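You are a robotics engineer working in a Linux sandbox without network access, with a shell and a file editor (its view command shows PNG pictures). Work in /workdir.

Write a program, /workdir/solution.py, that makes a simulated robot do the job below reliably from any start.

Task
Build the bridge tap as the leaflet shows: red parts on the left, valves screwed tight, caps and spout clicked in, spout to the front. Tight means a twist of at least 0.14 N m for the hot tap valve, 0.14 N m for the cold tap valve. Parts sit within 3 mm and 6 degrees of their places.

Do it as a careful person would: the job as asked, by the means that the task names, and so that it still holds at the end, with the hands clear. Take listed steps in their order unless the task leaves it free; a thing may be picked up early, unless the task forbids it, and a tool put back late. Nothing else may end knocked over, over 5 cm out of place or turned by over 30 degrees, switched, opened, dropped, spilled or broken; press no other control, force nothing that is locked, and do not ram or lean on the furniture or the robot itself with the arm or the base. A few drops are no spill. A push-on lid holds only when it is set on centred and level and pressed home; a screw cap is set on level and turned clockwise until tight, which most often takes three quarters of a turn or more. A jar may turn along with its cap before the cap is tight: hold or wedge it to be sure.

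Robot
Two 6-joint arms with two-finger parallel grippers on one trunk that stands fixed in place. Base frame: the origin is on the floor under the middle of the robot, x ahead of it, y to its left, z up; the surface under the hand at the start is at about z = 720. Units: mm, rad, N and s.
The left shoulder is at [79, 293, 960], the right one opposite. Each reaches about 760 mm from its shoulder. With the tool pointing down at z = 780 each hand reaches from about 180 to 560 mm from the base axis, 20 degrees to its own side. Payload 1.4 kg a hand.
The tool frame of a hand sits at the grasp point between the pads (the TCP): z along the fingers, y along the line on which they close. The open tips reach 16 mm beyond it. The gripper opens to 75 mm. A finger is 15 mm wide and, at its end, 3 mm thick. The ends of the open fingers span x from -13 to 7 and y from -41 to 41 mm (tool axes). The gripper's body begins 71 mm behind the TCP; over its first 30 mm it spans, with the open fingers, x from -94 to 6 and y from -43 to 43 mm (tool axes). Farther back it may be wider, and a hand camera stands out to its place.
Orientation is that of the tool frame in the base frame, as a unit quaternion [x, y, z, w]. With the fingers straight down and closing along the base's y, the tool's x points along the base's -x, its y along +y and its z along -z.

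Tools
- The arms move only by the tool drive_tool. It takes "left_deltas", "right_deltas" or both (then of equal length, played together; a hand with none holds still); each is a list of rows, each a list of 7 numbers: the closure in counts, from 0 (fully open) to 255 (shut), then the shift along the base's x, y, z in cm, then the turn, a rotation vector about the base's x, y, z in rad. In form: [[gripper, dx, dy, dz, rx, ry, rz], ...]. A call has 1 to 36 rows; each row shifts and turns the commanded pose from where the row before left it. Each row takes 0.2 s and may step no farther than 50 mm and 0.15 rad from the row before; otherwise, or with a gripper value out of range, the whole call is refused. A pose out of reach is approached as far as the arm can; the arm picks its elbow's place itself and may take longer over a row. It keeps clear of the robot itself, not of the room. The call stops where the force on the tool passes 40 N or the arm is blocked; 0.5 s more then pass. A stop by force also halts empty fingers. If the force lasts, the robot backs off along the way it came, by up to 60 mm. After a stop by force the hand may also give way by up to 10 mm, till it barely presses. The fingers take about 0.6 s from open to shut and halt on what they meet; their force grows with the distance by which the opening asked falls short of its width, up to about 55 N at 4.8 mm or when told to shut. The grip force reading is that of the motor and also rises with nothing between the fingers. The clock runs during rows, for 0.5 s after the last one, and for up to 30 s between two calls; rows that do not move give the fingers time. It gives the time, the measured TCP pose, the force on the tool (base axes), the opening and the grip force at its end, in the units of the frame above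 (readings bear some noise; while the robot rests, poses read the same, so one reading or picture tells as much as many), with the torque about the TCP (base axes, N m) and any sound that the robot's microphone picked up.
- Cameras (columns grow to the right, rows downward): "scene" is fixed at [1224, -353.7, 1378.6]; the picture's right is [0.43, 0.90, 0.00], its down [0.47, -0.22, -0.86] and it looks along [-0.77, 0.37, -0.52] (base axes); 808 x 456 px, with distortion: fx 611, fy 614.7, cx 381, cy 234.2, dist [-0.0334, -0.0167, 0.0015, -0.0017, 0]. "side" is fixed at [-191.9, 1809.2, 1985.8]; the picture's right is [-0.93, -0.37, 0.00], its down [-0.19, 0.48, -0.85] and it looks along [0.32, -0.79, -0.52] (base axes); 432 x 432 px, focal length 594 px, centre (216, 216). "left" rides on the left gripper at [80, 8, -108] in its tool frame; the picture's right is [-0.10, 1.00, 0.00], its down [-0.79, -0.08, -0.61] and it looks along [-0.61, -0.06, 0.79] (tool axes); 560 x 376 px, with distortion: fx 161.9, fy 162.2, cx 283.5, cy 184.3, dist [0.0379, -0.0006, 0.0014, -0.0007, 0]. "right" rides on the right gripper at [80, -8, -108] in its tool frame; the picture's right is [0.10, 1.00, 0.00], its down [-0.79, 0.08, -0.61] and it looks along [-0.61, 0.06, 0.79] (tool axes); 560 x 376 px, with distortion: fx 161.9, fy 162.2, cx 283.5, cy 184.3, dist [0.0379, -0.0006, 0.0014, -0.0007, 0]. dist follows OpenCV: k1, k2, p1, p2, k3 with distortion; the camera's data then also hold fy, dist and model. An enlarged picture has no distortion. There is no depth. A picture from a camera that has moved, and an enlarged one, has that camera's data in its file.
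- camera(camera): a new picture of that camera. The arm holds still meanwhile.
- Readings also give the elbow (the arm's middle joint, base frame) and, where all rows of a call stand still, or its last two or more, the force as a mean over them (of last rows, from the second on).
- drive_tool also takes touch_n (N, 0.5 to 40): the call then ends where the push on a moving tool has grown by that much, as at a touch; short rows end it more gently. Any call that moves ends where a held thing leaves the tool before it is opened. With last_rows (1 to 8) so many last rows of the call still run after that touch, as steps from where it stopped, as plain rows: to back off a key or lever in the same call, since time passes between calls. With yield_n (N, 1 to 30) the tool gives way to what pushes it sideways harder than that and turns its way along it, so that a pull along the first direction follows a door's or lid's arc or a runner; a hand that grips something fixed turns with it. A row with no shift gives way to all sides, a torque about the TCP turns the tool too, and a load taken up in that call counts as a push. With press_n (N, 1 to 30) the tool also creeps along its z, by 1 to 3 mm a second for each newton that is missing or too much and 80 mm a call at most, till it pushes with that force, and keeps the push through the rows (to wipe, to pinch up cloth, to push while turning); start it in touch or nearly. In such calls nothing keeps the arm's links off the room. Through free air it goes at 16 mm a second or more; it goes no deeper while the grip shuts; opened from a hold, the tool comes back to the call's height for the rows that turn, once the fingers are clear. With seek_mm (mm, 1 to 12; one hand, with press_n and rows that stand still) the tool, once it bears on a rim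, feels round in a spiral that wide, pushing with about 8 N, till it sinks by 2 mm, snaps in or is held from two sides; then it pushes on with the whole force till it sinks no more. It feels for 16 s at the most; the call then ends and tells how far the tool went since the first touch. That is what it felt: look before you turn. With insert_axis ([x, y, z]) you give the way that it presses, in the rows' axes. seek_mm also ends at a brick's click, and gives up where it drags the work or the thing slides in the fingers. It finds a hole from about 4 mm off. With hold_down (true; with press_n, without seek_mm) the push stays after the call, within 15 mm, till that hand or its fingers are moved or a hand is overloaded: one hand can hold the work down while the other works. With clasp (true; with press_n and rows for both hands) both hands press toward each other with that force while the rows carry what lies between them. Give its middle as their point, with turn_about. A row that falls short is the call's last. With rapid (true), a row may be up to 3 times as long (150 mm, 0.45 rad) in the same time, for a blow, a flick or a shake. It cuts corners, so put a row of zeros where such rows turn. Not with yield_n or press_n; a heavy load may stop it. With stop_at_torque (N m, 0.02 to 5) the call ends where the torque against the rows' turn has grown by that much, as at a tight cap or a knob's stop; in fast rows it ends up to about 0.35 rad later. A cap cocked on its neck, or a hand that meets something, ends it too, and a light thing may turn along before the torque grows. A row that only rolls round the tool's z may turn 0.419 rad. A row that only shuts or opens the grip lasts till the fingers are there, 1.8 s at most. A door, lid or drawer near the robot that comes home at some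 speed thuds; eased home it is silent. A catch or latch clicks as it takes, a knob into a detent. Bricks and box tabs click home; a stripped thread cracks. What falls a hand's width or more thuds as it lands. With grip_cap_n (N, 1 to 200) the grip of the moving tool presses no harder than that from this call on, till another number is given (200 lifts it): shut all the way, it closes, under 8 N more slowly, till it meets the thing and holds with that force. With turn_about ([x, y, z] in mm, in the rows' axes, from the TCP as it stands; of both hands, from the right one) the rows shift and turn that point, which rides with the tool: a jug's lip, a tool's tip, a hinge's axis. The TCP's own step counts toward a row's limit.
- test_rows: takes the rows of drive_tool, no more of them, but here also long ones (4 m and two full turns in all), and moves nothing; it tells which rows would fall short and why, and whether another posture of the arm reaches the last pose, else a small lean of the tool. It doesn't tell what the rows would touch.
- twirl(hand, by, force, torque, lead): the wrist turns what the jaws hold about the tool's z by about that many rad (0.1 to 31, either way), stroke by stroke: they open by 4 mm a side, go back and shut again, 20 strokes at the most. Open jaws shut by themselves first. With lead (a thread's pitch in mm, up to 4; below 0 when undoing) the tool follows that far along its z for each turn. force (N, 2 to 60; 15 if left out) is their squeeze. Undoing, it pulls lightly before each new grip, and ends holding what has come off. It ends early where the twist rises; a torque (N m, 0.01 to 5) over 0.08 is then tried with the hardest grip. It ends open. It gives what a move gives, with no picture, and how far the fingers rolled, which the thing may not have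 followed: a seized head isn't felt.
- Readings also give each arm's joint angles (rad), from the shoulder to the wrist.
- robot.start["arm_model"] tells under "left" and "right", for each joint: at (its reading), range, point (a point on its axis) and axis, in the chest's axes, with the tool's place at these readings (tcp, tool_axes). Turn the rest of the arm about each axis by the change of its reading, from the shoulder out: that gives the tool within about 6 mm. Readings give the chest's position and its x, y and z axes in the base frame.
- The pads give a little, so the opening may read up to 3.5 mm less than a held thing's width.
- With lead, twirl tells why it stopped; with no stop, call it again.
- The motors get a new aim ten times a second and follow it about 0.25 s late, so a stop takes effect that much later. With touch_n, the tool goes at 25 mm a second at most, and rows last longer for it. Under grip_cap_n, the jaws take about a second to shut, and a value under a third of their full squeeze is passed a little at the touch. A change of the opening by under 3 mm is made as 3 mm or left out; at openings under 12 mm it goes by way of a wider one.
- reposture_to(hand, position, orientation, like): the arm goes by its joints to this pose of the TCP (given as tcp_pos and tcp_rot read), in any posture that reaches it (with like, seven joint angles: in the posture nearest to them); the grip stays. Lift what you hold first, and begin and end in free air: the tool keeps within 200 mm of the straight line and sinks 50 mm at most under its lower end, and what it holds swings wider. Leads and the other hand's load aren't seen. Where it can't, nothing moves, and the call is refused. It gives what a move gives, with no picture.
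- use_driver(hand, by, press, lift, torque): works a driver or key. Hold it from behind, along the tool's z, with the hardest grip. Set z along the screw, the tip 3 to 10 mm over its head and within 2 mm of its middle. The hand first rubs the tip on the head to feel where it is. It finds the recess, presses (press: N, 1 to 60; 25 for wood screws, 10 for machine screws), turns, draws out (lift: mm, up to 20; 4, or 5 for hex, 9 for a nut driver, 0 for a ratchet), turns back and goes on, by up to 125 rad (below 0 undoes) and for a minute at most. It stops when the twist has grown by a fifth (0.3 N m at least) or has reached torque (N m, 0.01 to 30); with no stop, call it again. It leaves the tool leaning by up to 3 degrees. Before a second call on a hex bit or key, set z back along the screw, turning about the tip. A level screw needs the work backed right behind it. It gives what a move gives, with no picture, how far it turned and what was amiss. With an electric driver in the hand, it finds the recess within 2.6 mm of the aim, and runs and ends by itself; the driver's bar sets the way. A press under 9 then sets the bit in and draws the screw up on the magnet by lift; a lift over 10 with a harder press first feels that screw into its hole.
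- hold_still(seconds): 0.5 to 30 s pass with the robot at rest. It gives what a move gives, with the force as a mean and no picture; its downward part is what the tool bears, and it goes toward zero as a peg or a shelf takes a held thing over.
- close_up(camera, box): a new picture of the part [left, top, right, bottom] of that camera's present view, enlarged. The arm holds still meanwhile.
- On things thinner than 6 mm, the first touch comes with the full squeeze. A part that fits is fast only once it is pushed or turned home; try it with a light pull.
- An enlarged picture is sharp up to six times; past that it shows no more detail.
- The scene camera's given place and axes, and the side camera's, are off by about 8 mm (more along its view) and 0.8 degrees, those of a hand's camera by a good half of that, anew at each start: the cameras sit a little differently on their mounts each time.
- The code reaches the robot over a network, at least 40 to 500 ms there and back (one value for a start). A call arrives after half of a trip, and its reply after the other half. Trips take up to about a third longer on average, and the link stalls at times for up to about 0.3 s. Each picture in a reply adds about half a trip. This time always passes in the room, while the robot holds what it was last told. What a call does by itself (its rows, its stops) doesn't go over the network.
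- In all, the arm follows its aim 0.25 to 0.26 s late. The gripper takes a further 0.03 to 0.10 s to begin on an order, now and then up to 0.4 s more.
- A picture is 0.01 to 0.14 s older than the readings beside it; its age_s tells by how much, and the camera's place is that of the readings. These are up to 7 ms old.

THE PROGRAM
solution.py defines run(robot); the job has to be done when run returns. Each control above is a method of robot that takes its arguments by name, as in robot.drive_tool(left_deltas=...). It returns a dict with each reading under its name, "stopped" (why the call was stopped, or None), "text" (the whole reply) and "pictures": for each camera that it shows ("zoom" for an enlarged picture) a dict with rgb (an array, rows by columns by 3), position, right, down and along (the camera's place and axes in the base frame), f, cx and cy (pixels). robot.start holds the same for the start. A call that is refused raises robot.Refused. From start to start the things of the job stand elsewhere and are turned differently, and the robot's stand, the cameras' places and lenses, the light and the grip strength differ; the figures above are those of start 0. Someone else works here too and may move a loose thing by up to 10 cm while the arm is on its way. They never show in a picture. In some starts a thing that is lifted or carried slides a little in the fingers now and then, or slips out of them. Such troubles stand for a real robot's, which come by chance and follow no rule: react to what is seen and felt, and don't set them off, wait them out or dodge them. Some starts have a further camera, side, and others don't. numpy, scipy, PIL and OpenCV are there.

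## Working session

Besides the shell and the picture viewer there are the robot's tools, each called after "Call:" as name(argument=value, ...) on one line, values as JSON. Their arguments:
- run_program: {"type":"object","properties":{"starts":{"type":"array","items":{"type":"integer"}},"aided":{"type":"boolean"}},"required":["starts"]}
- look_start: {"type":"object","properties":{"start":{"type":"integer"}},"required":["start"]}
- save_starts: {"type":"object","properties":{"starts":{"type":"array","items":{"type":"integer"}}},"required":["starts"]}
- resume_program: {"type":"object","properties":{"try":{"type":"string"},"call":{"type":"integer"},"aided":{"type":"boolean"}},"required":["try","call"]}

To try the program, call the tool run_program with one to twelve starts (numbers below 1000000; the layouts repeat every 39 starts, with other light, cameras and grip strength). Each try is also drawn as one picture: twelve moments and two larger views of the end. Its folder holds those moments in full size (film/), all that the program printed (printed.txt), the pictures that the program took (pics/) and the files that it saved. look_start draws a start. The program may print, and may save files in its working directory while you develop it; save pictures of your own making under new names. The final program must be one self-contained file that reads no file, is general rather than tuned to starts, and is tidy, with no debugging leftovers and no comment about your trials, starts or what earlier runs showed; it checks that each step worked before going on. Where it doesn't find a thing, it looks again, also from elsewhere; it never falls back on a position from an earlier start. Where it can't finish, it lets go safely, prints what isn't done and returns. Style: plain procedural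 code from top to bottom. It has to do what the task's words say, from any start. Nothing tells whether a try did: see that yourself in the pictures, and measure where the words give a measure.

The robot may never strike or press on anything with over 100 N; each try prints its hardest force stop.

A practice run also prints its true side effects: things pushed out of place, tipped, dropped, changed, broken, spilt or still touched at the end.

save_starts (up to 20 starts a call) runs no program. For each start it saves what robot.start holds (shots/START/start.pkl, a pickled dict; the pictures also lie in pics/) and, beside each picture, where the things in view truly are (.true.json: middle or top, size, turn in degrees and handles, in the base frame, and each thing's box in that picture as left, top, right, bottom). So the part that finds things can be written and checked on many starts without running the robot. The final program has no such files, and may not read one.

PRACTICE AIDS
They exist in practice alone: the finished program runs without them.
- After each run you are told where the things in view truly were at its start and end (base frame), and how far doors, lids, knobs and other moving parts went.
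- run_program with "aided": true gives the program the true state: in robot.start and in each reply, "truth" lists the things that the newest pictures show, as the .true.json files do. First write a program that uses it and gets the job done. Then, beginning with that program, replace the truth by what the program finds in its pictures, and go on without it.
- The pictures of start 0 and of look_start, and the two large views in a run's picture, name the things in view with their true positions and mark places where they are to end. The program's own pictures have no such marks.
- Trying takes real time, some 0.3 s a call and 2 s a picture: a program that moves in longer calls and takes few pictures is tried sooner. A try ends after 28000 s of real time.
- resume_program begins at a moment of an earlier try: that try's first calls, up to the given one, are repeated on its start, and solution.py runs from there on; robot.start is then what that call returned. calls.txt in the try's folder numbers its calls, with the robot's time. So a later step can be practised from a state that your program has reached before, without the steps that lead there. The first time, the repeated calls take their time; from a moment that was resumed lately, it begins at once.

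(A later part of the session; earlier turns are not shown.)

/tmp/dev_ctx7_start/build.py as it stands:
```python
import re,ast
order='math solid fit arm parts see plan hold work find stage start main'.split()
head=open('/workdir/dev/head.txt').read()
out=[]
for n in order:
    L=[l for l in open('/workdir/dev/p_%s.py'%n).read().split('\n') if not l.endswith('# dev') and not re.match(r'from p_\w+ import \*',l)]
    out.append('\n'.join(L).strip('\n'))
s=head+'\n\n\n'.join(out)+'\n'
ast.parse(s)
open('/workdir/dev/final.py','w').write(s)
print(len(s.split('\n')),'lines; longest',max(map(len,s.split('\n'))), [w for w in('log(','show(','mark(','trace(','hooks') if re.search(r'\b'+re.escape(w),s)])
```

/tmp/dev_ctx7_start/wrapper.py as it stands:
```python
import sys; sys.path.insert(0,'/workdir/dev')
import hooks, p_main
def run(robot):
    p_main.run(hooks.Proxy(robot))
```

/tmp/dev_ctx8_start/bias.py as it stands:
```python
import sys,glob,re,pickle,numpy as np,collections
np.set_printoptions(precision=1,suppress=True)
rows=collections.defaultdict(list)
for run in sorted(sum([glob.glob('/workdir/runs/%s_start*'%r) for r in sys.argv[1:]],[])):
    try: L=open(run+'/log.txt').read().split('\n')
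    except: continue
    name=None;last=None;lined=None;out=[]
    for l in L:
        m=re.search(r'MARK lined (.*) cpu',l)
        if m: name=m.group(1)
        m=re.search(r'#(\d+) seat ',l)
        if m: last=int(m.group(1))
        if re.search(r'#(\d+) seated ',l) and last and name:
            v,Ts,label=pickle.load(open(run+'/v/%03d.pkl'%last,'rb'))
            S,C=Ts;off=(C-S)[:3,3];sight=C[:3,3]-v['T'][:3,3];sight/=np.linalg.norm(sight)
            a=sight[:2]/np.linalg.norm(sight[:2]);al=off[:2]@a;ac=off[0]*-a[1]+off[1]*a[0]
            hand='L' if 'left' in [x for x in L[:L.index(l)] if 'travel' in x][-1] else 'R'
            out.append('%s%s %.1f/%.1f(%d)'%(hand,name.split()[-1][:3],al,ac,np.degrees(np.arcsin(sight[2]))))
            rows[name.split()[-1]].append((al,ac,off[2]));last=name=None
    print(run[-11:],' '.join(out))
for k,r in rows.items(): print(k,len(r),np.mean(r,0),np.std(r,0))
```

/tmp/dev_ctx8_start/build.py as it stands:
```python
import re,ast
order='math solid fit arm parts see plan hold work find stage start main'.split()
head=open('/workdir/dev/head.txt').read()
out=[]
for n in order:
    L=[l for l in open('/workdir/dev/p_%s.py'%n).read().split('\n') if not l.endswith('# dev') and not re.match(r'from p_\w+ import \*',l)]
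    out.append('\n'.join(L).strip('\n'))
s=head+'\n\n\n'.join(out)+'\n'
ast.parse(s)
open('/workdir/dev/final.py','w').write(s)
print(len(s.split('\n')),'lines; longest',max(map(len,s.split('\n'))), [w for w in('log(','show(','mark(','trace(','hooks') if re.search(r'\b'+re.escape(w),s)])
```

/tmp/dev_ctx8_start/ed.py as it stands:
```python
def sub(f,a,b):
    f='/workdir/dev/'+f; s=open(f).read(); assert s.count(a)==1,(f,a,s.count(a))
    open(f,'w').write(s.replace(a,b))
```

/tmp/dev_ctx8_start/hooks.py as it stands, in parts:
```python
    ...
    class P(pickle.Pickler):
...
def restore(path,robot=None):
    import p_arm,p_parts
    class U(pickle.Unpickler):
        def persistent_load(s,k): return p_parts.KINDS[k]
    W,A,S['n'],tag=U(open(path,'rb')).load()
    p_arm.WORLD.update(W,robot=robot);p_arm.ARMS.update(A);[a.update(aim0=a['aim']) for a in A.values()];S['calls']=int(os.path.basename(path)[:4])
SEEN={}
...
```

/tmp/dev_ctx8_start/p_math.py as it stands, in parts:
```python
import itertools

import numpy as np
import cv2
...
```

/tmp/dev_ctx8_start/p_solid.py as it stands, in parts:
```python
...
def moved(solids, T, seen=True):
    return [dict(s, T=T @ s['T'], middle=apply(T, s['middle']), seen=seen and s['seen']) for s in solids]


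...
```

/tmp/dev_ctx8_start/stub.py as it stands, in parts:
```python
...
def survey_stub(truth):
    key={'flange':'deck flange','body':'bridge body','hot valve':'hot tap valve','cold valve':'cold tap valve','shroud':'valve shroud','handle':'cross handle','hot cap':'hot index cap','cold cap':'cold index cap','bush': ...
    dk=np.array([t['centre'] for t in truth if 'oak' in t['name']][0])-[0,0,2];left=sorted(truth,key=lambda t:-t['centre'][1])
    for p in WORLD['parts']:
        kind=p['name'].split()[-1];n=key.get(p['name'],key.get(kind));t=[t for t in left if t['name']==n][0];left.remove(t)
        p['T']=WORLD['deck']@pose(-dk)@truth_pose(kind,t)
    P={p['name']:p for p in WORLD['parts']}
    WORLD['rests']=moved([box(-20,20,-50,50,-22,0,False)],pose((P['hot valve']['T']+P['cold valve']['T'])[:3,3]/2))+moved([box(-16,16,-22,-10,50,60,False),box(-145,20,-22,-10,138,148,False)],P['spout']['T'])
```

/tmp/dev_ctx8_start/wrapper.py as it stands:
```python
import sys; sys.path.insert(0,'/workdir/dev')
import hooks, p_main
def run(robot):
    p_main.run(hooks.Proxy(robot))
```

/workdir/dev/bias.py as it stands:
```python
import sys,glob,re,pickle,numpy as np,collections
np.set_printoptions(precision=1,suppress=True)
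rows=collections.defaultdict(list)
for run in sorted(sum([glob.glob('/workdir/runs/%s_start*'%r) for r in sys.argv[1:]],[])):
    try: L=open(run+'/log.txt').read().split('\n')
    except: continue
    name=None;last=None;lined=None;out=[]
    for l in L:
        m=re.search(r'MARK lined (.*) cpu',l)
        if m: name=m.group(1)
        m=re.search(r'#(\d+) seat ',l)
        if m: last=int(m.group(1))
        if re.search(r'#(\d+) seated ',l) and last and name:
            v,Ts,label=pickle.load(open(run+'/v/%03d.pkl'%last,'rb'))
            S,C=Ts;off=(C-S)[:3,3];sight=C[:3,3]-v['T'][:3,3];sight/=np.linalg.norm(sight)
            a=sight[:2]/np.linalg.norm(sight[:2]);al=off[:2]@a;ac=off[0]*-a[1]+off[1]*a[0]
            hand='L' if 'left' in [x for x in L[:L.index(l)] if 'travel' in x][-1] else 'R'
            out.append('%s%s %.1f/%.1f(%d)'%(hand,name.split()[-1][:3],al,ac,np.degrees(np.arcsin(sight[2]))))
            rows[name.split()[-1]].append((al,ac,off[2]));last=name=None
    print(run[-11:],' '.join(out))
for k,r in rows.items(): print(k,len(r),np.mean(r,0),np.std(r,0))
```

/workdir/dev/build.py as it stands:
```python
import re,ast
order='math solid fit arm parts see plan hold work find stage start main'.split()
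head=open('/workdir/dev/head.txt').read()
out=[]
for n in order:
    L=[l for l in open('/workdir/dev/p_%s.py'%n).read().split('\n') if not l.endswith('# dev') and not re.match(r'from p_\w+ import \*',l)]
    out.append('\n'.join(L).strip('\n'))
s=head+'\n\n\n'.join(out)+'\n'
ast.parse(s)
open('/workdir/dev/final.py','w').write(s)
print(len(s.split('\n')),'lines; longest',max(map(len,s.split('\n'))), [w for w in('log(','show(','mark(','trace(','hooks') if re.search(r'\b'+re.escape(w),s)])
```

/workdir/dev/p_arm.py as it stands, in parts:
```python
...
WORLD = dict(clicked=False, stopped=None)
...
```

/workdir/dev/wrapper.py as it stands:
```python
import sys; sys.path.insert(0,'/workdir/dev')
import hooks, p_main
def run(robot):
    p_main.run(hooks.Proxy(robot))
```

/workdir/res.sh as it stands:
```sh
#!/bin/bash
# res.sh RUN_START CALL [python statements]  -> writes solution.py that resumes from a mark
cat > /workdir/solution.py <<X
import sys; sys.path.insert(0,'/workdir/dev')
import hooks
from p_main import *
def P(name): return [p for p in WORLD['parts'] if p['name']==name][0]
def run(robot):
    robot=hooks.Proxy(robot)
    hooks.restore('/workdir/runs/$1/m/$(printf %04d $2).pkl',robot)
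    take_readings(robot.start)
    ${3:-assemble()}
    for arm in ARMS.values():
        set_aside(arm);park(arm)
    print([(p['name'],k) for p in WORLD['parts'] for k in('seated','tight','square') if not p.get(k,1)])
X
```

```bash
cd /workdir/dev; python3 - <<'EOF'
from ed import sub
sub('p_math.py',"import itertools\n","import itertools\nimport re\n")
sub('hooks.py',"    p_arm.WORLD.update(W,robot=robot);","    [(p.setdefault('rest',[]),p.setdefault('lay',[])) for p in W['parts']]\n    p_arm.WORLD.update(W,robot=robot);")
sub('stub.py',"    WORLD['rests']=moved(","    P['spout']['rest']=moved(")
EOF
cat stub.py | head -30; cat fake.py; python3 build.py; cp wrapper.py ../solution.py
```

```text
from p_main import *
import hooks
def truth_pose(kind,t):
    c=np.array(t['centre'],float);yaw=np.radians(t['yaw'])
    if kind=='spout': return pose(c+[59,107,0],rot([np.pi/2,0,0]))
    if kind=='valve': return pose(c-[0,0,14],rot([0,0,yaw]))
    return pose(c-[0,0,t['size'][2]/2],rot([0,0,yaw+(np.pi/2 if kind=='body' else 0)]))
def survey_stub(truth):
    key={'flange':'deck flange','body':'bridge body','hot valve':'hot tap valve','cold valve':'cold tap valve','shroud':'valve shroud','handle':'cross handle','hot cap':'hot index cap','cold cap':'cold index cap','bush':'spout bush','spout':'swan neck spout'}
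    dk=np.array([t['centre'] for t in truth if 'oak' in t['name']][0])-[0,0,2];left=sorted(truth,key=lambda t:-t['centre'][1])
    for p in WORLD['parts']:
        kind=p['name'].split()[-1];n=key.get(p['name'],key.get(kind));t=[t for t in left if t['name']==n][0];left.remove(t)
        p['T']=WORLD['deck']@pose(-dk)@truth_pose(kind,t)
    P={p['name']:p for p in WORLD['parts']}
    P['spout']['rest']=moved([box(-20,20,-50,50,-22,0,False)],pose((P['hot valve']['T']+P['cold valve']['T'])[:3,3]/2))+moved([box(-16,16,-22,-10,50,60,False),box(-145,20,-22,-10,138,148,False)],P['spout']['T'])
"""kinematic stand-in for the robot, to catch crashes"""
import sys,os,pickle,numpy as np,runpy
sys.path.insert(0,'/workdir');sys.path.insert(0,'/workdir/dev')
import lay
from p_arm import *
class Fake:
    class Refused(Exception): pass
    def __init__(s,n):
        os.chdir('/workdir');s.start=pickle.load(open('shots/%d/start.pkl'%n,'rb'));s.start['truth']=lay.truth(n);s.t=0;s.gap=dict(left=75,right=75)
        s.T={h:pose(s.start[h+'_tcp_pos'],Rotation.from_quat(s.start[h+'_tcp_rot']).as_matrix()) for h in s.gap}
        s.q={h:inverse(s.arm(h),s.T[h]) for h in s.gap}
        os.makedirs('/tmp/fake',exist_ok=True);os.chdir('/tmp/fake')
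    def arm(s,h): return dict(hub=np.array([60,300 if h=='left' else -300,960.]))
    synced=False
    def drive_tool(s,**o):
        if not s.synced:
            s.synced=True
            for h,a in ARMS.items(): s.q[h]=a['q'];s.T[h]=a.get('aim0',s.T[h])
        for h in s.gap:
            for r in o.get(h+'_deltas',[]):
                s.T[h]=pose(s.T[h][:3,3]+np.array(r[1:4])*10,rot(r[4:])@s.T[h][:3,:3]);s.t+=.2
                c=inverse(s.arm(h),s.T[h]);a=dict(ARMS[h],slack=np.zeros((2,6)));s.q[h]=np.clip(s.q[h],2*c-command(a,c,1),2*c-command(a,c,-1))
                s.gap[h]=75*(1-r[0]/255) if r[0]<255 else (s.gap[h]-17 if s.was[h]<255 else s.gap[h]);s.was[h]=r[0]
        s.t+=.8;r=dict(text='time',stopped=None,time_s=s.t)
        for h in s.gap:
            q=s.q[h]*SIGNS[h]+ZERO;r[h+'_joint angles']=np.insert(q,2,0);r[h+'_tcp_pos']=forward(s.arm(h),s.q[h])[0][:3,3];r[h+'_finger_gap']=s.gap[h];r[h+'_contact_force']=[0,0,0];r[h+'_torque']=[0,0,0]
        return r
    was=dict(left=0,right=0)
    def reposture_to(s,**o): raise s.Refused()
    def close_up(s,camera,box):
        p=dict(s.start['pictures'][camera]);k=560/(box[2]-box[0]);p.update(f=p['f']*k,cx=(p['cx']-box[0])*k,cy=(p['cy']-box[1])*k,rgb=p['rgb']*0+100);s.t+=.3
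        return dict(text='',stopped=None,time_s=s.t,pictures=dict(zoom=p))
if __name__=='__main__':
    import p_fit,p_see,p_hold
    ff=lambda solids,T,views,*a,**k:(p_fit.fit(solids,T,views,*a,**k)[0],.7,np.zeros(6))
    p_see.fit=p_hold.fit=ff
    p_see.slide=lambda *a,**k:[]
    runpy.run_path('/workdir/solution.py')['run'](Fake(int(sys.argv[1])))
2198 lines; longest 138 ['log(']
```

```bash
cd /workdir; grep -h "MARK hot valve" runs/036_start37/log.txt | head -1; ./res.sh 036_start37 $(grep -h "MARK hot valve" runs/036_start37/log.txt | head -1 | sed -E 's/^\[([0-9]+).*/\1/'); timeout 550 ./py dev/fake.py 37 2>&1 | tail; grep -E "MARK|strokes" /tmp/fake/log.txt | tr '\n' ';' | cut -c1-1500; cp dev/wrapper.py solution.py
```

```text
[213 512] MARK hot valve cpu 147
[('hot valve', 'tight'), ('cold valve', 'seated'), ('cold valve', 'tight'), ('hot shroud', 'seated'), ('cold shroud', 'seated'), ('hot handle', 'seated'), ('hot handle', 'square'), ('cold handle', 'seated'), ('cold handle', 'square'), ('hot cap', 'seated'), ('cold cap', 'seated'), ('bush', 'seated'), ('spout', 'seated'), ('spout', 'square')]
[213 0] MARK hot valve cpu 1;[228 31] MARK lined hot valve cpu 1;[237 43] MARK screw hot valve cpu 2;[237 43] strokes left [ 70.  25. -85.];[265 127] MARK screw hot valve cpu 3;[265 127] strokes left [ 70.  25. -85.];[292 204] MARK screw hot valve cpu 4;[292 204] strokes left [ 70.  25. -85.];[319 280] MARK screw hot valve cpu 5;[319 280] strokes left [ 70.  25. -85.];
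```

```bash
cd /workdir; ./res.sh 036_start27 $(grep -h "MARK hot shroud" runs/036_start27/log.txt | head -1 | sed -E 's/^\[([0-9]+).*/\1/'); timeout 570 ./py dev/fake.py 27 2>&1 | tail; grep -E "MARK|strokes" /tmp/fake/log.txt | tr '\n' ';' | cut -c1-2500; cp dev/wrapper.py solution.py
```

```text
[('cold shroud', 'seated'), ('hot handle', 'seated'), ('hot handle', 'square'), ('cold handle', 'seated'), ('cold handle', 'square'), ('hot cap', 'seated'), ('cold cap', 'seated'), ('bush', 'seated'), ('spout', 'seated'), ('spout', 'square')]
[391 0] MARK hot shroud cpu 1;[409 42] MARK lined hot shroud cpu 2;[417 52] MARK cold shroud cpu 3;[432 83] MARK cold shroud cpu 4;[440 95] MARK cold shroud cpu 6;[448 108] MARK cold shroud cpu 8;[463 143] MARK cold shroud cpu 9;[473 169] MARK cold shroud cpu 15;[483 195] MARK cold shroud cpu 21;[493 221] MARK cold shroud cpu 27;[501 234] MARK cold shroud cpu 31;[511 261] MARK cold shroud cpu 35;[521 287] MARK cold shroud cpu 37;[529 300] MARK cold shroud cpu 38;
```

Call:
run_program(starts=[29,35,37,30,21,18,0,1,4,5,7,9], aided=true)

```text
start 29: the program ran to its end; ended at 1491 s after 703 calls; force stops 0; side effects: none; picture: runs/037_start29/film.png
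truly, at the start (base frame, mm): deck flange middle [507.0, 291.0, 744.0], turned -78.0 degrees; deck flange middle [470.0, 388.0, 744.0], turned -29.0 degrees; bridge body middle [404.0, 43.0, 769.0], turned -149.0 degrees; valve shroud middle [641.0, -254.0, 750.0], turned 82.0 degrees; cross handle middle [545.0, -195.0, 746.0], turned -90.0 degrees; valve shroud middle [402.0, -165.0, 732.0], turned -100.0 degrees; cross handle middle [538.0, -317.0, 746.0], turned 171.0 degrees; spout bush middle [399.0, 284.0, 737.0], turned -40.0 degrees; hot tap valve middle [705.0, -185.0, 774.0], turned -90.0 degrees; hot index cap middle [470.0, -185.0, 744.0], turned -90.0 degrees; cold tap valve middle [705.0, -250.0, 774.0], turned -90.0 degrees; cold index cap middle [470.0, -245.0, 744.0], turned -90.0 degrees; swan neck spout middle [661.0, 287.0, 760.0], turned 111.0 degrees; oak tap deck middle [610.0, 10.0, 770.0], turned -90.0 degrees; tap kit board middle [590.0, 10.0, 740.0], turned -90.0 degrees
truly, at the end (base frame, mm): deck flange middle [610.0, 100.0, 774.0], turned -108.0 degrees; deck flange middle [610.0, -80.0, 774.0], turned -105.0 degrees; bridge body middle [611.0, 10.0, 819.0], turned -90.0 degrees; valve shroud middle [610.0, -80.0, 862.0], turned 99.0 degrees; cross handle middle [612.0, 100.0, 882.0], turned -90.0 degrees; valve shroud middle [611.0, 100.0, 862.0], turned -102.0 degrees; cross handle middle [611.0, -80.0, 882.0], turned 180.0 degrees; spout bush middle [611.0, 10.0, 850.0], turned -88.0 degrees; hot tap valve middle [611.0, 100.0, 864.0], turned -88.0 degrees; hot index cap middle [611.0, 100.0, 897.0], turned -62.0 degrees; cold tap valve middle [610.0, -80.0, 864.0], turned -75.0 degrees; cold index cap middle [610.0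, -80.0, 897.0], turned -76.0 degrees; swan neck spout middle [552.0, 11.0, 950.0], turned -91.0 degrees
The tap is built.

start 35: the program ran to its end; ended at 1471 s after 693 calls; force stops 0; side effects: none; picture: runs/037_start35/film.png
truly, at the start (base frame, mm): deck flange middle [378.0, 210.0, 726.0], turned -129.0 degrees; deck flange middle [496.0, 314.0, 744.0], turned 149.0 degrees; bridge body middle [417.0, 24.0, 769.0], turned -150.0 degrees; valve shroud middle [398.0, -130.0, 732.0], turned -93.0 degrees; cross handle middle [630.0, -309.0, 746.0], turned -126.0 degrees; valve shroud middle [399.0, -228.0, 732.0], turned 57.0 degrees; cross handle middle [495.0, -400.0, 746.0], turned -75.0 degrees; spout bush middle [446.0, 134.0, 755.0], turned 179.0 degrees; hot tap valve middle [705.0, -235.0, 774.0], turned -90.0 degrees; hot index cap middle [470.0, -235.0, 744.0], turned -90.0 degrees; cold tap valve middle [705.0, -300.0, 774.0], turned -90.0 degrees; cold index cap middle [487.0, -313.0, 744.0], turned 56.0 degrees; swan neck spout middle [661.0, 237.0, 760.0], turned 111.0 degrees; oak tap deck middle [610.0, -40.0, 770.0], turned -90.0 degrees; tap kit board middle [590.0, -40.0, 740.0], turned -90.0 degrees
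truly, at the end (base frame, mm): deck flange middle [610.0, -130.0, 774.0], turned -176.0 degrees; deck flange middle [611.0, 51.0, 774.0], turned 117.0 degrees; bridge body middle [611.0, -40.0, 819.0], turned -90.0 degrees; valve shroud middle [611.0, 50.0, 862.0], turned -94.0 degrees; cross handle middle [610.0, -130.0, 882.0], turned -90.0 degrees; valve shroud middle [610.0, -130.0, 862.0], turned 59.0 degrees; cross handle middle [611.0, 50.0, 882.0], turned -1.0 degrees; spout bush middle [611.0, -40.0, 849.0], turned 147.0 degrees; hot tap valve middle [611.0, 50.0, 864.0], turned -62.0 degrees; hot index cap middle [611.0, 50.0, 897.0], turned -77.0 degrees; cold tap valve middle [610.0, -130.0, 864.0], turned -73.0 degrees; cold index cap middle [610.0, -130.0, 897.0], turned 71.0 degrees; swan neck spout middle [551.0, -40.0, 950.0], turned -90.0 degrees
The tap is built.

start 37: the program ran to its end; ended at 1734 s after 923 calls; force stops 0; side effects: none; picture: runs/037_start37/film.png
truly, at the start (base frame, mm): deck flange middle [440.0, 120.0, 744.0], turned 175.0 degrees; deck flange middle [452.0, 236.0, 744.0], turned 11.0 degrees; bridge body middle [388.0, -21.0, 769.0], turned 139.0 degrees; valve shroud middle [394.0, -226.0, 732.0], turned -32.0 degrees; cross handle middle [631.0, -352.0, 746.0], turned -38.0 degrees; valve shroud middle [405.0, -335.0, 740.0], turned -18.0 degrees; cross handle middle [514.0, -450.0, 746.0], turned -145.0 degrees; spout bush middle [505.0, 146.0, 755.0], turned 148.0 degrees; hot tap valve middle [705.0, -285.0, 774.0], turned -90.0 degrees; hot index cap middle [470.0, -285.0, 744.0], turned -90.0 degrees; cold tap valve middle [705.0, -350.0, 774.0], turned -90.0 degrees;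 cold index cap middle [486.0, -326.0, 744.0], turned 11.0 degrees; swan neck spout middle [661.0, 187.0, 760.0], turned 110.0 degrees; oak tap deck middle [610.0, -90.0, 770.0], turned -90.0 degrees; tap kit board middle [590.0, -90.0, 740.0], turned -90.0 degrees
truly, at the end (base frame, mm): deck flange middle [610.0, -180.0, 774.0], turned 144.0 degrees; deck flange middle [611.0, 1.0, 774.0], turned -19.0 degrees; bridge body middle [610.0, -89.0, 819.0], turned -90.0 degrees; valve shroud middle [610.0, 1.0, 862.0], turned -4.0 degrees; cross handle middle [611.0, 1.0, 882.0], turned 0.0 degrees; valve shroud middle [610.0, -179.0, 862.0], turned -125.0 degrees; cross handle middle [610.0, -179.0, 882.0], turned -91.0 degrees; spout bush middle [610.0, -89.0, 850.0], turned 130.0 degrees; hot tap valve middle [611.0, 1.0, 864.0], turned -61.0 degrees; hot index cap middle [611.0, 1.0, 897.0], turned -43.0 degrees; cold tap valve middle [610.0, -179.0, 864.0], turned -77.0 degrees; cold index cap middle [610.0, -179.0, 897.0], turned 25.0 degrees; swan neck spout middle [551.0, -91.0, 950.0], turned -88.0 degrees
The tap is built.

start 30: the program ran to its end; ended at 1634 s after 688 calls; force stops 0; side effects: none; picture: runs/037_start30/film.png
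truly, at the start (base frame, mm): deck flange middle [488.0, 251.0, 744.0], turned -26.0 degrees; deck flange middle [435.0, 347.0, 744.0], turned 112.0 degrees; bridge body middle [413.0, 12.0, 769.0], turned -118.0 degrees; valve shroud middle [407.0, -254.0, 740.0], turned 164.0 degrees; cross handle middle [536.0, -188.0, 746.0], turned -4.0 degrees; valve shroud middle [627.0, -272.0, 750.0], turned 52.0 degrees; cross handle middle [541.0, -328.0, 746.0], turned 143.0 degrees; spout bush middle [375.0, 197.0, 737.0], turned -36.0 degrees; hot tap valve middle [705.0, -185.0, 774.0], turned -90.0 degrees; hot index cap middle [457.0, -186.0, 744.0], turned 3.0 degrees; cold tap valve middle [705.0, -250.0, 774.0], turned -90.0 degrees; cold index cap middle [470.0, -245.0, 744.0], turned -90.0 degrees; swan neck spout middle [661.0, 287.0, 760.0], turned 110.0 degrees; oak tap deck middle [610.0, 10.0, 770.0], turned -90.0 degrees; tap kit board middle [590.0, 10.0, 740.0], turned -90.0 degrees
truly, at the end (base frame, mm): deck flange middle [610.0, -80.0, 774.0], turned -57.0 degrees; deck flange middle [611.0, 101.0, 774.0], turned 81.0 degrees; bridge body middle [611.0, 11.0, 819.0], turned -90.0 degrees; valve shroud middle [611.0, 101.0, 862.0], turned -89.0 degrees; cross handle middle [611.0, 101.0, 882.0], turned -1.0 degrees; valve shroud middle [610.0, -79.0, 862.0], turned 83.0 degrees; cross handle middle [611.0, -79.0, 882.0], turned 179.0 degrees; spout bush middle [610.0, 11.0, 850.0], turned -83.0 degrees; hot tap valve middle [611.0, 101.0, 864.0], turned -73.0 degrees; hot index cap middle [611.0, 101.0, 897.0], turned 33.0 degrees; cold tap valve middle [611.0, -79.0, 864.0], turned -106.0 degrees; cold index cap middle [611.0, -79.0,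 897.0], turned -62.0 degrees; swan neck spout middle [552.0, 12.0, 950.0], turned -91.0 degrees
The tap is built.

start 21: the program ran to its end; ended at 1480 s after 607 calls; force stops 0; side effects: none; picture: runs/037_start21/film.png
truly, at the start (base frame, mm): deck flange middle [409.0, 106.0, 737.0], turned 95.0 degrees; deck flange middle [493.0, 253.0, 744.0], turned 38.0 degrees; bridge body middle [374.0, -6.0, 769.0], turned -167.0 degrees; valve shroud middle [439.0, -202.0, 750.0], turned 59.0 degrees; cross handle middle [545.0, -295.0, 746.0], turned -90.0 degrees; valve shroud middle [625.0, -355.0, 750.0], turned -90.0 degrees; cross handle middle [523.0, -447.0, 746.0], turned 1.0 degrees; spout bush middle [506.0, 83.0, 755.0], turned -103.0 degrees; hot tap valve middle [705.0, -285.0, 774.0], turned -90.0 degrees; hot index cap middle [451.0, -282.0, 744.0], turned 33.0 degrees; cold tap valve middle [705.0, -350.0, 774.0], turned -90.0 degrees; cold index cap middle [470.0, -345.0, 744.0], turned -90.0 degrees; swan neck spout middle [661.0, 187.0, 760.0], turned 110.0 degrees; oak tap deck middle [610.0, -90.0, 770.0], turned -90.0 degrees; tap kit board middle [590.0, -90.0, 740.0], turned -90.0 degrees
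truly, at the end (base frame, mm): deck flange middle [609.0, -180.0, 774.0], turned 81.0 degrees; deck flange middle [610.0, 0.0, 774.0], turned 24.0 degrees; bridge body middle [610.0, -90.0, 819.0], turned -91.0 degrees; valve shroud middle [611.0, -1.0, 862.0], turned 75.0 degrees; cross handle middle [610.0, -180.0, 882.0], turned 0.0 degrees; valve shroud middle [609.0, -180.0, 862.0], turned -74.0 degrees; cross handle middle [611.0, 0.0, 882.0], turned 91.0 degrees; spout bush middle [611.0, -90.0, 850.0], turned -132.0 degrees; hot tap valve middle [611.0, 0.0, 864.0], turned -58.0 degrees; hot index cap middle [611.0, 0.0, 897.0], turned 62.0 degrees; cold tap valve middle [610.0, -180.0, 864.0], turned -73.0 degrees; cold index cap middle [610.0, -180.0, 897.0], turned -74.0 degrees; swan neck spout middle [551.0, -89.0, 950.0], turned -91.0 degrees
The tap is built.

start 18: the program ran to its end; ended at 1776 s after 865 calls; force stops 0; side effects: none; picture: runs/037_start18/film.png
truly, at the start (base frame, mm): deck flange middle [422.0, 184.0, 726.0], turned -54.0 degrees; deck flange middle [516.0, 338.0, 744.0], turned 19.0 degrees; bridge body middle [446.0, -8.0, 769.0], turned -113.0 degrees; valve shroud middle [513.0, -165.0, 750.0], turned -167.0 degrees; cross handle middle [453.0, -251.0, 735.0], turned 23.0 degrees; valve shroud middle [572.0, -306.0, 750.0], turned -17.0 degrees; cross handle middle [510.0, -389.0, 746.0], turned 110.0 degrees; spout bush middle [496.0, 186.0, 755.0], turned -122.0 degrees; hot tap valve middle [755.0, -235.0, 774.0], turned -90.0 degrees; hot index cap middle [520.0, -235.0, 744.0], turned -90.0 degrees; cold tap valve middle [755.0, -300.0, 774.0], turned -90.0 degrees; cold index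 cap middle [520.0, -295.0, 744.0], turned -90.0 degrees; swan neck spout middle [711.0, 237.0, 760.0], turned 110.0 degrees; tap kit board middle [640.0, -40.0, 740.0], turned -90.0 degrees; oak tap deck middle [660.0, -40.0, 770.0], turned -90.0 degrees
truly, at the end (base frame, mm): deck flange middle [660.0, -130.0, 774.0], turned -96.0 degrees; deck flange middle [661.0, 49.0, 774.0], turned -14.0 degrees; bridge body middle [661.0, -41.0, 819.0], turned -90.0 degrees; valve shroud middle [661.0, 49.0, 862.0], turned -135.0 degrees; cross handle middle [661.0, 49.0, 882.0], turned 90.0 degrees; valve shroud middle [661.0, -131.0, 862.0], turned 2.0 degrees; cross handle middle [661.0, -130.0, 882.0], turned 180.0 degrees; spout bush middle [661.0, -40.0, 850.0], turned -151.0 degrees; hot tap valve middle [661.0, 49.0, 864.0], turned -58.0 degrees; hot index cap middle [661.0, 49.0, 897.0], turned -43.0 degrees; cold tap valve middle [661.0, -131.0, 864.0], turned -74.0 degrees; cold index cap middle [661.0, -131.0, 897.0], turned -87.0 degrees; swan neck spout middle [602.0, -41.0, 950.0], turned -90.0 degrees
The tap is built.

start 0: the program ran to its end; ended at 1492 s after 685 calls; force stops 0; side effects: none; picture: runs/037_start0/film.png
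truly, at the start (base frame, mm): deck flange middle [425.0, 275.0, 744.0], turned -90.0 degrees; deck flange middle [337.0, 395.0, 726.0], turned -83.0 degrees; bridge body middle [371.0, 152.0, 769.0], turned 160.0 degrees; valve shroud middle [438.0, 16.0, 750.0], turned 43.0 degrees; cross handle middle [561.0, -174.0, 746.0], turned -54.0 degrees; valve shroud middle [352.0, 29.0, 732.0], turned 148.0 degrees; cross handle middle [475.0, -325.0, 746.0], turned -58.0 degrees; spout bush middle [432.0, 334.0, 755.0], turned 76.0 degrees; hot tap valve middle [655.0, -135.0, 774.0], turned -90.0 degrees; hot index cap middle [436.0, -146.0, 744.0], turned 41.0 degrees; cold tap valve middle [655.0, -200.0, 774.0], turned -90.0 degrees; cold index cap middle [420.0, -195.0, 744.0], turned -90.0 degrees; swan neck spout middle [611.0, 337.0, 760.0], turned 111.0 degrees; oak tap deck middle [560.0, 60.0, 770.0], turned -90.0 degrees; tap kit board middle [540.0, 60.0, 740.0], turned -90.0 degrees
truly, at the end (base frame, mm): deck flange middle [560.0, -30.0, 774.0], turned -58.0 degrees; deck flange middle [560.0, 150.0, 774.0], turned -128.0 degrees; bridge body middle [560.0, 60.0, 819.0], turned -90.0 degrees; valve shroud middle [560.0, 149.0, 862.0], turned 75.0 degrees; cross handle middle [560.0, -30.0, 882.0], turned 0.0 degrees; valve shroud middle [560.0, -30.0, 862.0], turned 104.0 degrees; cross handle middle [560.0, 150.0, 882.0], turned 1.0 degrees; spout bush middle [560.0, 60.0, 850.0], turned 44.0 degrees; hot tap valve middle [560.0, 150.0, 864.0], turned -56.0 degrees; hot index cap middle [560.0, 150.0, 897.0], turned 72.0 degrees; cold tap valve middle [560.0, -30.0, 864.0], turned -74.0 degrees; cold index cap middle [560.0, -30.0, 897.0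], turned -73.0 degrees; swan neck spout middle [501.0, 60.0, 950.0], turned -91.0 degrees
The tap is built.

start 1: the program ran to its end; ended at 1598 s after 727 calls; force stops 0; side effects: none; picture: runs/037_start1/film.png
truly, at the start (base frame, mm): deck flange middle [323.0, 248.0, 726.0], turned -129.0 degrees; deck flange middle [363.0, 374.0, 738.0], turned 133.0 degrees; bridge body middle [330.0, 5.0, 769.0], turned 179.0 degrees; valve shroud middle [335.0, -83.0, 732.0], turned -18.0 degrees; cross handle middle [334.0, 113.0, 728.0], turned -100.0 degrees; valve shroud middle [507.0, -203.0, 750.0], turned -96.0 degrees; cross handle middle [453.0, -297.0, 746.0], turned 63.0 degrees; spout bush middle [419.0, 229.0, 755.0], turned 77.0 degrees; hot tap valve middle [655.0, -135.0, 774.0], turned -90.0 degrees; hot index cap middle [400.0, -151.0, 744.0], turned -141.0 degrees; cold tap valve middle [655.0, -200.0, 774.0], turned -90.0 degrees; cold index cap middle [420.0, -195.0, 744.0], turned -90.0 degrees; swan neck spout middle [611.0, 337.0, 760.0], turned 111.0 degrees; oak tap deck middle [560.0, 60.0, 770.0], turned -90.0 degrees; tap kit board middle [540.0, 60.0, 740.0], turned -90.0 degrees
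truly, at the end (base frame, mm): deck flange middle [560.0, 149.0, 774.0], turned -99.0 degrees; deck flange middle [559.0, -31.0, 774.0], turned 60.0 degrees; bridge body middle [560.0, 59.0, 819.0], turned -91.0 degrees; valve shroud middle [561.0, 150.0, 862.0], turned 25.0 degrees; cross handle middle [561.0, 149.0, 882.0], turned -91.0 degrees; valve shroud middle [559.0, -31.0, 862.0], turned -80.0 degrees; cross handle middle [560.0, -31.0, 882.0], turned 89.0 degrees; spout bush middle [560.0, 59.0, 850.0], turned 61.0 degrees; hot tap valve middle [561.0, 149.0, 864.0], turned -45.0 degrees; hot index cap middle [561.0, 149.0, 897.0], turned -98.0 degrees; cold tap valve middle [559.0, -31.0, 864.0], turned -79.0 degrees; cold index cap middle [559.0, -31.0, 897.0], turned -73.0 degrees; swan neck spout middle [501.0, 60.0, 950.0], turned -91.0 degrees
The tap is built.

start 4: the program ran to its end; ended at 1426 s after 665 calls; force stops 0; side effects: none; picture: runs/037_start4/film.png
truly, at the start (base frame, mm): deck flange middle [481.0, 218.0, 744.0], turned -115.0 degrees; deck flange middle [332.0, 313.0, 726.0], turned 52.0 degrees; bridge body middle [428.0, -25.0, 777.0], turned -114.0 degrees; valve shroud middle [575.0, -185.0, 750.0], turned -90.0 degrees; cross handle middle [342.0, -200.0, 728.0], turned 74.0 degrees; valve shroud middle [575.0, -255.0, 750.0], turned -90.0 degrees; cross handle middle [496.0, -333.0, 746.0], turned 1.0 degrees; spout bush middle [353.0, 148.0, 737.0], turned 41.0 degrees; hot tap valve middle [655.0, -185.0, 774.0], turned -90.0 degrees; hot index cap middle [420.0, -185.0, 744.0], turned -90.0 degrees; cold tap valve middle [655.0, -250.0, 774.0], turned -90.0 degrees; cold index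 cap middle [419.0, -259.0, 744.0], turned 36.0 degrees; swan neck spout middle [611.0, 287.0, 760.0], turned 110.0 degrees; oak tap deck middle [560.0, 10.0, 770.0], turned -90.0 degrees; tap kit board middle [540.0, 10.0, 740.0], turned -90.0 degrees
truly, at the end (base frame, mm): deck flange middle [560.0, -80.0, 774.0], turned -143.0 degrees; deck flange middle [560.0, 100.0, 774.0], turned -7.0 degrees; bridge body middle [560.0, 10.0, 819.0], turned -90.0 degrees; valve shroud middle [559.0, -80.0, 862.0], turned -73.0 degrees; cross handle middle [561.0, 100.0, 882.0], turned 89.0 degrees; valve shroud middle [561.0, 100.0, 862.0], turned -58.0 degrees; cross handle middle [560.0, -80.0, 882.0], turned 89.0 degrees; spout bush middle [560.0, 10.0, 850.0], turned 39.0 degrees; hot tap valve middle [561.0, 100.0, 864.0], turned -58.0 degrees; hot index cap middle [561.0, 100.0, 897.0], turned -42.0 degrees; cold tap valve middle [560.0, -80.0, 864.0], turned -74.0 degrees; cold index cap middle [560.0, -80.0, 897.0], turned 51.0 degrees; swan neck spout middle [501.0, 11.0, 950.0], turned -91.0 degrees
The tap is built.

start 5: the program ran to its end; ended at 1575 s after 748 calls; force stops 0; side effects: none; picture: runs/037_start5/film.png
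truly, at the start (base frame, mm): deck flange middle [320.0, 236.0, 726.0], turned 68.0 degrees; deck flange middle [457.0, 482.0, 744.0], turned 28.0 degrees; bridge body middle [327.0, 55.0, 769.0], turned -6.0 degrees; valve shroud middle [473.0, -116.0, 750.0], turned 132.0 degrees; cross handle middle [333.0, -54.0, 728.0], turned 33.0 degrees; valve shroud middle [465.0, -55.0, 750.0], turned -168.0 degrees; cross handle middle [484.0, -272.0, 746.0], turned -109.0 degrees; spout bush middle [325.0, 324.0, 737.0], turned 70.0 degrees; hot tap valve middle [655.0, -85.0, 774.0], turned -90.0 degrees; hot index cap middle [420.0, -85.0, 744.0], turned -90.0 degrees; cold tap valve middle [655.0, -150.0, 774.0], turned -90.0 degrees; cold index cap middle [420.0, -145.0, 744.0], turned -90.0 degrees; swan neck spout middle [611.0, 387.0, 760.0], turned 111.0 degrees; oak tap deck middle [560.0, 110.0, 770.0], turned -90.0 degrees; tap kit board middle [540.0, 110.0, 740.0], turned -90.0 degrees
truly, at the end (base frame, mm): deck flange middle [561.0, 20.0, 774.0], turned -21.0 degrees; deck flange middle [560.0, 200.0, 774.0], turned -16.0 degrees; bridge body middle [560.0, 111.0, 819.0], turned -91.0 degrees; valve shroud middle [559.0, 21.0, 862.0], turned 150.0 degrees; cross handle middle [561.0, 200.0, 882.0], turned 90.0 degrees; valve shroud middle [560.0, 200.0, 862.0], turned -134.0 degrees; cross handle middle [560.0, 20.0, 882.0], turned -91.0 degrees; spout bush middle [560.0, 110.0, 850.0], turned -3.0 degrees; hot tap valve middle [561.0, 201.0, 864.0], turned -75.0 degrees; hot index cap middle [561.0, 201.0, 897.0], turned -58.0 degrees; cold tap valve middle [559.0, 21.0, 864.0], turned -74.0 degrees; cold index cap middle [559.0, 21.0, 897.0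], turned -74.0 degrees; swan neck spout middle [501.0, 110.0, 950.0], turned -90.0 degrees
The tap is built.

start 7: the program ran to its end; ended at 1458 s after 691 calls; force stops 0; side effects: none; picture: runs/037_start7/film.png
truly, at the start (base frame, mm): deck flange middle [352.0, 14.0, 735.0], turned -122.0 degrees; deck flange middle [443.0, 301.0, 744.0], turned -54.0 degrees; bridge body middle [336.0, -106.0, 769.0], turned 150.0 degrees; valve shroud middle [597.0, -313.0, 750.0], turned -123.0 degrees; cross handle middle [519.0, -275.0, 746.0], turned 88.0 degrees; valve shroud middle [349.0, -214.0, 732.0], turned -73.0 degrees; cross handle middle [492.0, -458.0, 746.0], turned -164.0 degrees; spout bush middle [482.0, 158.0, 755.0], turned 119.0 degrees; hot tap valve middle [655.0, -285.0, 774.0], turned -90.0 degrees; hot index cap middle [420.0, -285.0, 744.0], turned -90.0 degrees; cold tap valve middle [655.0, -350.0, 774.0], turned -90.0 degrees; cold index cap middle [424.0, -359.0, 744.0], turned -149.0 degrees; swan neck spout middle [611.0, 187.0, 760.0], turned 111.0 degrees; oak tap deck middle [560.0, -90.0, 770.0], turned -90.0 degrees; tap kit board middle [540.0, -90.0, 740.0], turned -90.0 degrees
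truly, at the end (base frame, mm): deck flange middle [560.0, -180.0, 774.0], turned 144.0 degrees; deck flange middle [560.0, 0.0, 774.0], turned -85.0 degrees; bridge body middle [561.0, -90.0, 819.0], turned -90.0 degrees; valve shroud middle [560.0, -180.0, 862.0], turned -111.0 degrees; cross handle middle [561.0, 0.0, 882.0], turned 90.0 degrees; valve shroud middle [561.0, 0.0, 862.0], turned -58.0 degrees; cross handle middle [560.0, -180.0, 882.0], turned -90.0 degrees; spout bush middle [561.0, -90.0, 850.0], turned 103.0 degrees; hot tap valve middle [561.0, 0.0, 864.0], turned -63.0 degrees; hot index cap middle [561.0, 0.0, 897.0], turned -60.0 degrees; cold tap valve middle [560.0, -180.0, 864.0], turned -85.0 degrees; cold index cap middle [560.0, -180.0, 897.0], turned -121.0 degrees; swan neck spout middle [502.0, -87.0, 950.0], turned -93.0 degrees
The tap is built.

start 9: the program ran to its end; ended at 1461 s after 680 calls; force stops 0; side effects: none; picture: runs/037_start9/film.png
truly, at the start (base frame, mm): deck flange middle [325.0, 5.0, 726.0], turned -12.0 degrees; deck flange middle [403.0, 369.0, 744.0], turned 176.0 degrees; bridge body middle [438.0, -38.0, 777.0], turned -71.0 degrees; valve shroud middle [529.0, -265.0, 750.0], turned 166.0 degrees; cross handle middle [495.0, -195.0, 746.0], turned -90.0 degrees; valve shroud middle [340.0, -248.0, 732.0], turned -27.0 degrees; cross handle middle [430.0, -325.0, 746.0], turned 31.0 degrees; spout bush middle [383.0, 215.0, 755.0], turned 42.0 degrees; hot tap valve middle [655.0, -185.0, 774.0], turned -90.0 degrees; hot index cap middle [420.0, -185.0, 744.0], turned -90.0 degrees; cold tap valve middle [655.0, -250.0, 774.0], turned -90.0 degrees; cold index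 cap middle [420.0, -245.0, 744.0], turned -90.0 degrees; swan neck spout middle [611.0, 287.0, 760.0], turned 110.0 degrees; oak tap deck middle [560.0, 10.0, 770.0], turned -90.0 degrees; tap kit board middle [540.0, 10.0, 740.0], turned -90.0 degrees
truly, at the end (base frame, mm): deck flange middle [560.0, -81.0, 774.0], turned -40.0 degrees; deck flange middle [560.0, 100.0, 774.0], turned 149.0 degrees; bridge body middle [561.0, 10.0, 819.0], turned -90.0 degrees; valve shroud middle [560.0, -80.0, 862.0], turned 179.0 degrees; cross handle middle [561.0, 100.0, 882.0], turned -91.0 degrees; valve shroud middle [560.0, 100.0, 862.0], turned 17.0 degrees; cross handle middle [561.0, -80.0, 882.0], turned 90.0 degrees; spout bush middle [561.0, 10.0, 850.0], turned 27.0 degrees; hot tap valve middle [561.0, 100.0, 864.0], turned -58.0 degrees; hot index cap middle [561.0, 100.0, 897.0], turned -47.0 degrees; cold tap valve middle [561.0, -80.0, 864.0], turned -75.0 degrees; cold index cap middle [561.0, -80.0, 897.0], turned -78.0 degrees; swan neck spout middle [502.0, 10.0, 950.0], turned -90.0 degrees
The tap is built.
```

```bash
cd /workdir; for r in runs/037_start*; do echo -n "${r##*/}: "; grep -E "MARK lined|press 3 [35] [12]|LOST|put down|heard|MARK screw" $r/log.txt | sed -E 's/.*MARK lined (hot |cold )?(...).*/ \2/; s/.*press 3 3 1.*/./; s/.*press 3 5 2.*/:/; s/.*LOST.*/ LOST/; s/.*put down.*/ PUT/; s/.*heard: snap.*/*/; s/.*heard: ([a-z]*).*/ <\1>/; s/.*MARK screw.*/ S/' | tr -d '\n'; echo; done; grep -h REPLY runs/037_start*/log.txt | grep -v "heard: snap" | cut -c1-150 | sed -E 's/^\[[0-9 ]+\] //; s/[0-9.]+/N/g' | cut -c1-110 | sort | uniq -c | sort -rn | head; ./py dev/bias.py 037 | tail -8; grep -h tighten runs/037_start*/log.txt | sed -E 's/^\[[0-9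 ]+\] //' | awk '{printf "%s/%s/%s  ", $3, substr($5,1,1), $7} END{print ""}'; ls runs/037_start0; cat runs/037_start0/printed.txt
```

```text
037_start0:  fla. PUT fla. bod val. S val. S shr PUT shr han. han cap* cap* bus. spo*
037_start1:  fla. PUT fla. bod val. S val. S shr shr han han cap* cap* bus.: spo.*
037_start18:  LOST fla. fla. bod. val. S val. S shr. shr PUT han.: han. han PUT cap* cap.* bus. PUT PUT spo.*
037_start21:  fla. fla. bod val. S val. S shr shr han han. cap.* cap* bus. spo.*
037_start29:  fla. PUT fla bod. val. S val. S shr shr PUT han han. cap* cap.:* bus. spo*
037_start30:  fla. fla bod val. S val. S shr shr han. han cap.* cap.* bus. PUT spo.*
037_start35:  fla fla. bod val. S val S shr LOST shr han. han. cap.: cap.: cap.* cap.: cap.* bus. spo.*
037_start37:  fla. fla PUT bod val. S val S shr shr han han cap.: cap.: cap.: cap.: cap.: cap.: PUT cap* cap.: cap.* bus. spo.*
037_start4:  fla. fla bod val S val. S shr shr han. han cap.: cap.: cap.: cap* cap* bus. spo.*
037_start5:  fla fla bod val S val. S shr shr han han cap* cap.:* bus. PUT PUT spo.*
037_start7:  fla fla bod. val S val. S shr shr han han cap* cap.* bus.: bus.: bus. spo.*
037_start9:  fla LOST fla fla bod. val. S val S shr LOST shr shr han. han cap.:* cap.* bus. spo.*
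     24 REPLY ['stopped in row N (right hand): the torque grew by the amount asked; the commanded pose is now the meas
     24 REPLY ['stopped in row N (left hand): the torque grew by the amount asked; the commanded pose is now the measu
      3 REPLY ['stopped in row N (right hand): the held thing left the tool; the commanded pose is now the measured on
      1 REPLY ['stopped in row N (right hand): the arm was blocked; the commanded pose is now the measured one'] [[N, 
      1 REPLY ['stopped in row N (left hand): the held thing left the tool; the commanded pose is now the measured one
flange 24 [-0.6 -0.2  0.3] [2.4 0.5 1. ]
body 12 [ 0.1 -0.  -0. ] [0.6 0.3 0.3]
valve 24 [ 0.4 -0.1  5.6] [1.  0.1 0.5]
shroud 24 [-0.9 -0.   0.2] [0.8 0.3 0.3]
handle 24 [ 0.6 -0.2 -0.6] [0.7 0.4 0.4]
cap 24 [-0.3 -0.   1.4] [1.5 0.2 0.6]
bush 12 [-0.5 -0.1  0.4] [1.4 0.3 1.2]
spout 12 [-1.5 -0.1  0.2] [2.  0.3 0.5]
22.60/T/0.17  22.60/T/0.27  22.60/T/12.96  22.60/T/0.55  22.40/T/0.09  22.40/T/0.14  22.40/T/9.59  22.60/T/0.13  22.60/F/28.10  35.10/F/0.00  25.80/F/0.00  22.30/F/28.01  22.60/T/8.84  22.60/T/-0.05  22.30/F/28.22  22.60/F/28.29  22.30/T/25.03  22.60/T/0.61  22.90/T/14.94  22.90/T/0.45  22.40/T/13.71  22.40/T/0.42  22.80/T/2.26  22.40/T/0.04  22.60/T/6.96  22.60/T/-0.08  22.40/T/6.69  22.40/T/0.10  22.40/T/12.19  22.40/T/0.31  22.60/T/14.08  22.60/T/0.09  22.40/T/18.08  22.60/T/0.14  22.80/T/0.06  22.50/T/2.48  22.50/T/0.34  22.50/T/0.39  22.40/T/0.39  22.40/T/-0.06  22.40/T/0.59  22.40/T/0.36  22.40/T/0.94  22.40/T/0.02  22.60/F/25.50  22.60/T/0.59  22.60/T/1.76  22.40/T/7.59  22.40/T/0.01  22.40/T/1.26  22.40/T/0.11  22.50/T/0.79  22.30/T/0.08  22.50/T/0.54  22.50/T/-0.09  
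calls.txt
film
film.png
log.txt
m
pics
printed.txt
solution.py
trace.pkl
v
The tap is built.
```

```bash
cd /workdir; cp -r dev /tmp/dev_037_ok; cd dev; python3 build.py; cp final.py /workdir/final_037.py; python3 -m pyflakes final.py 2>&1 | head; awk 'length>125' final.py | wc -l
```

```text
2198 lines; longest 138 ['log(']
python3.13: No module named pyflakes
15
```

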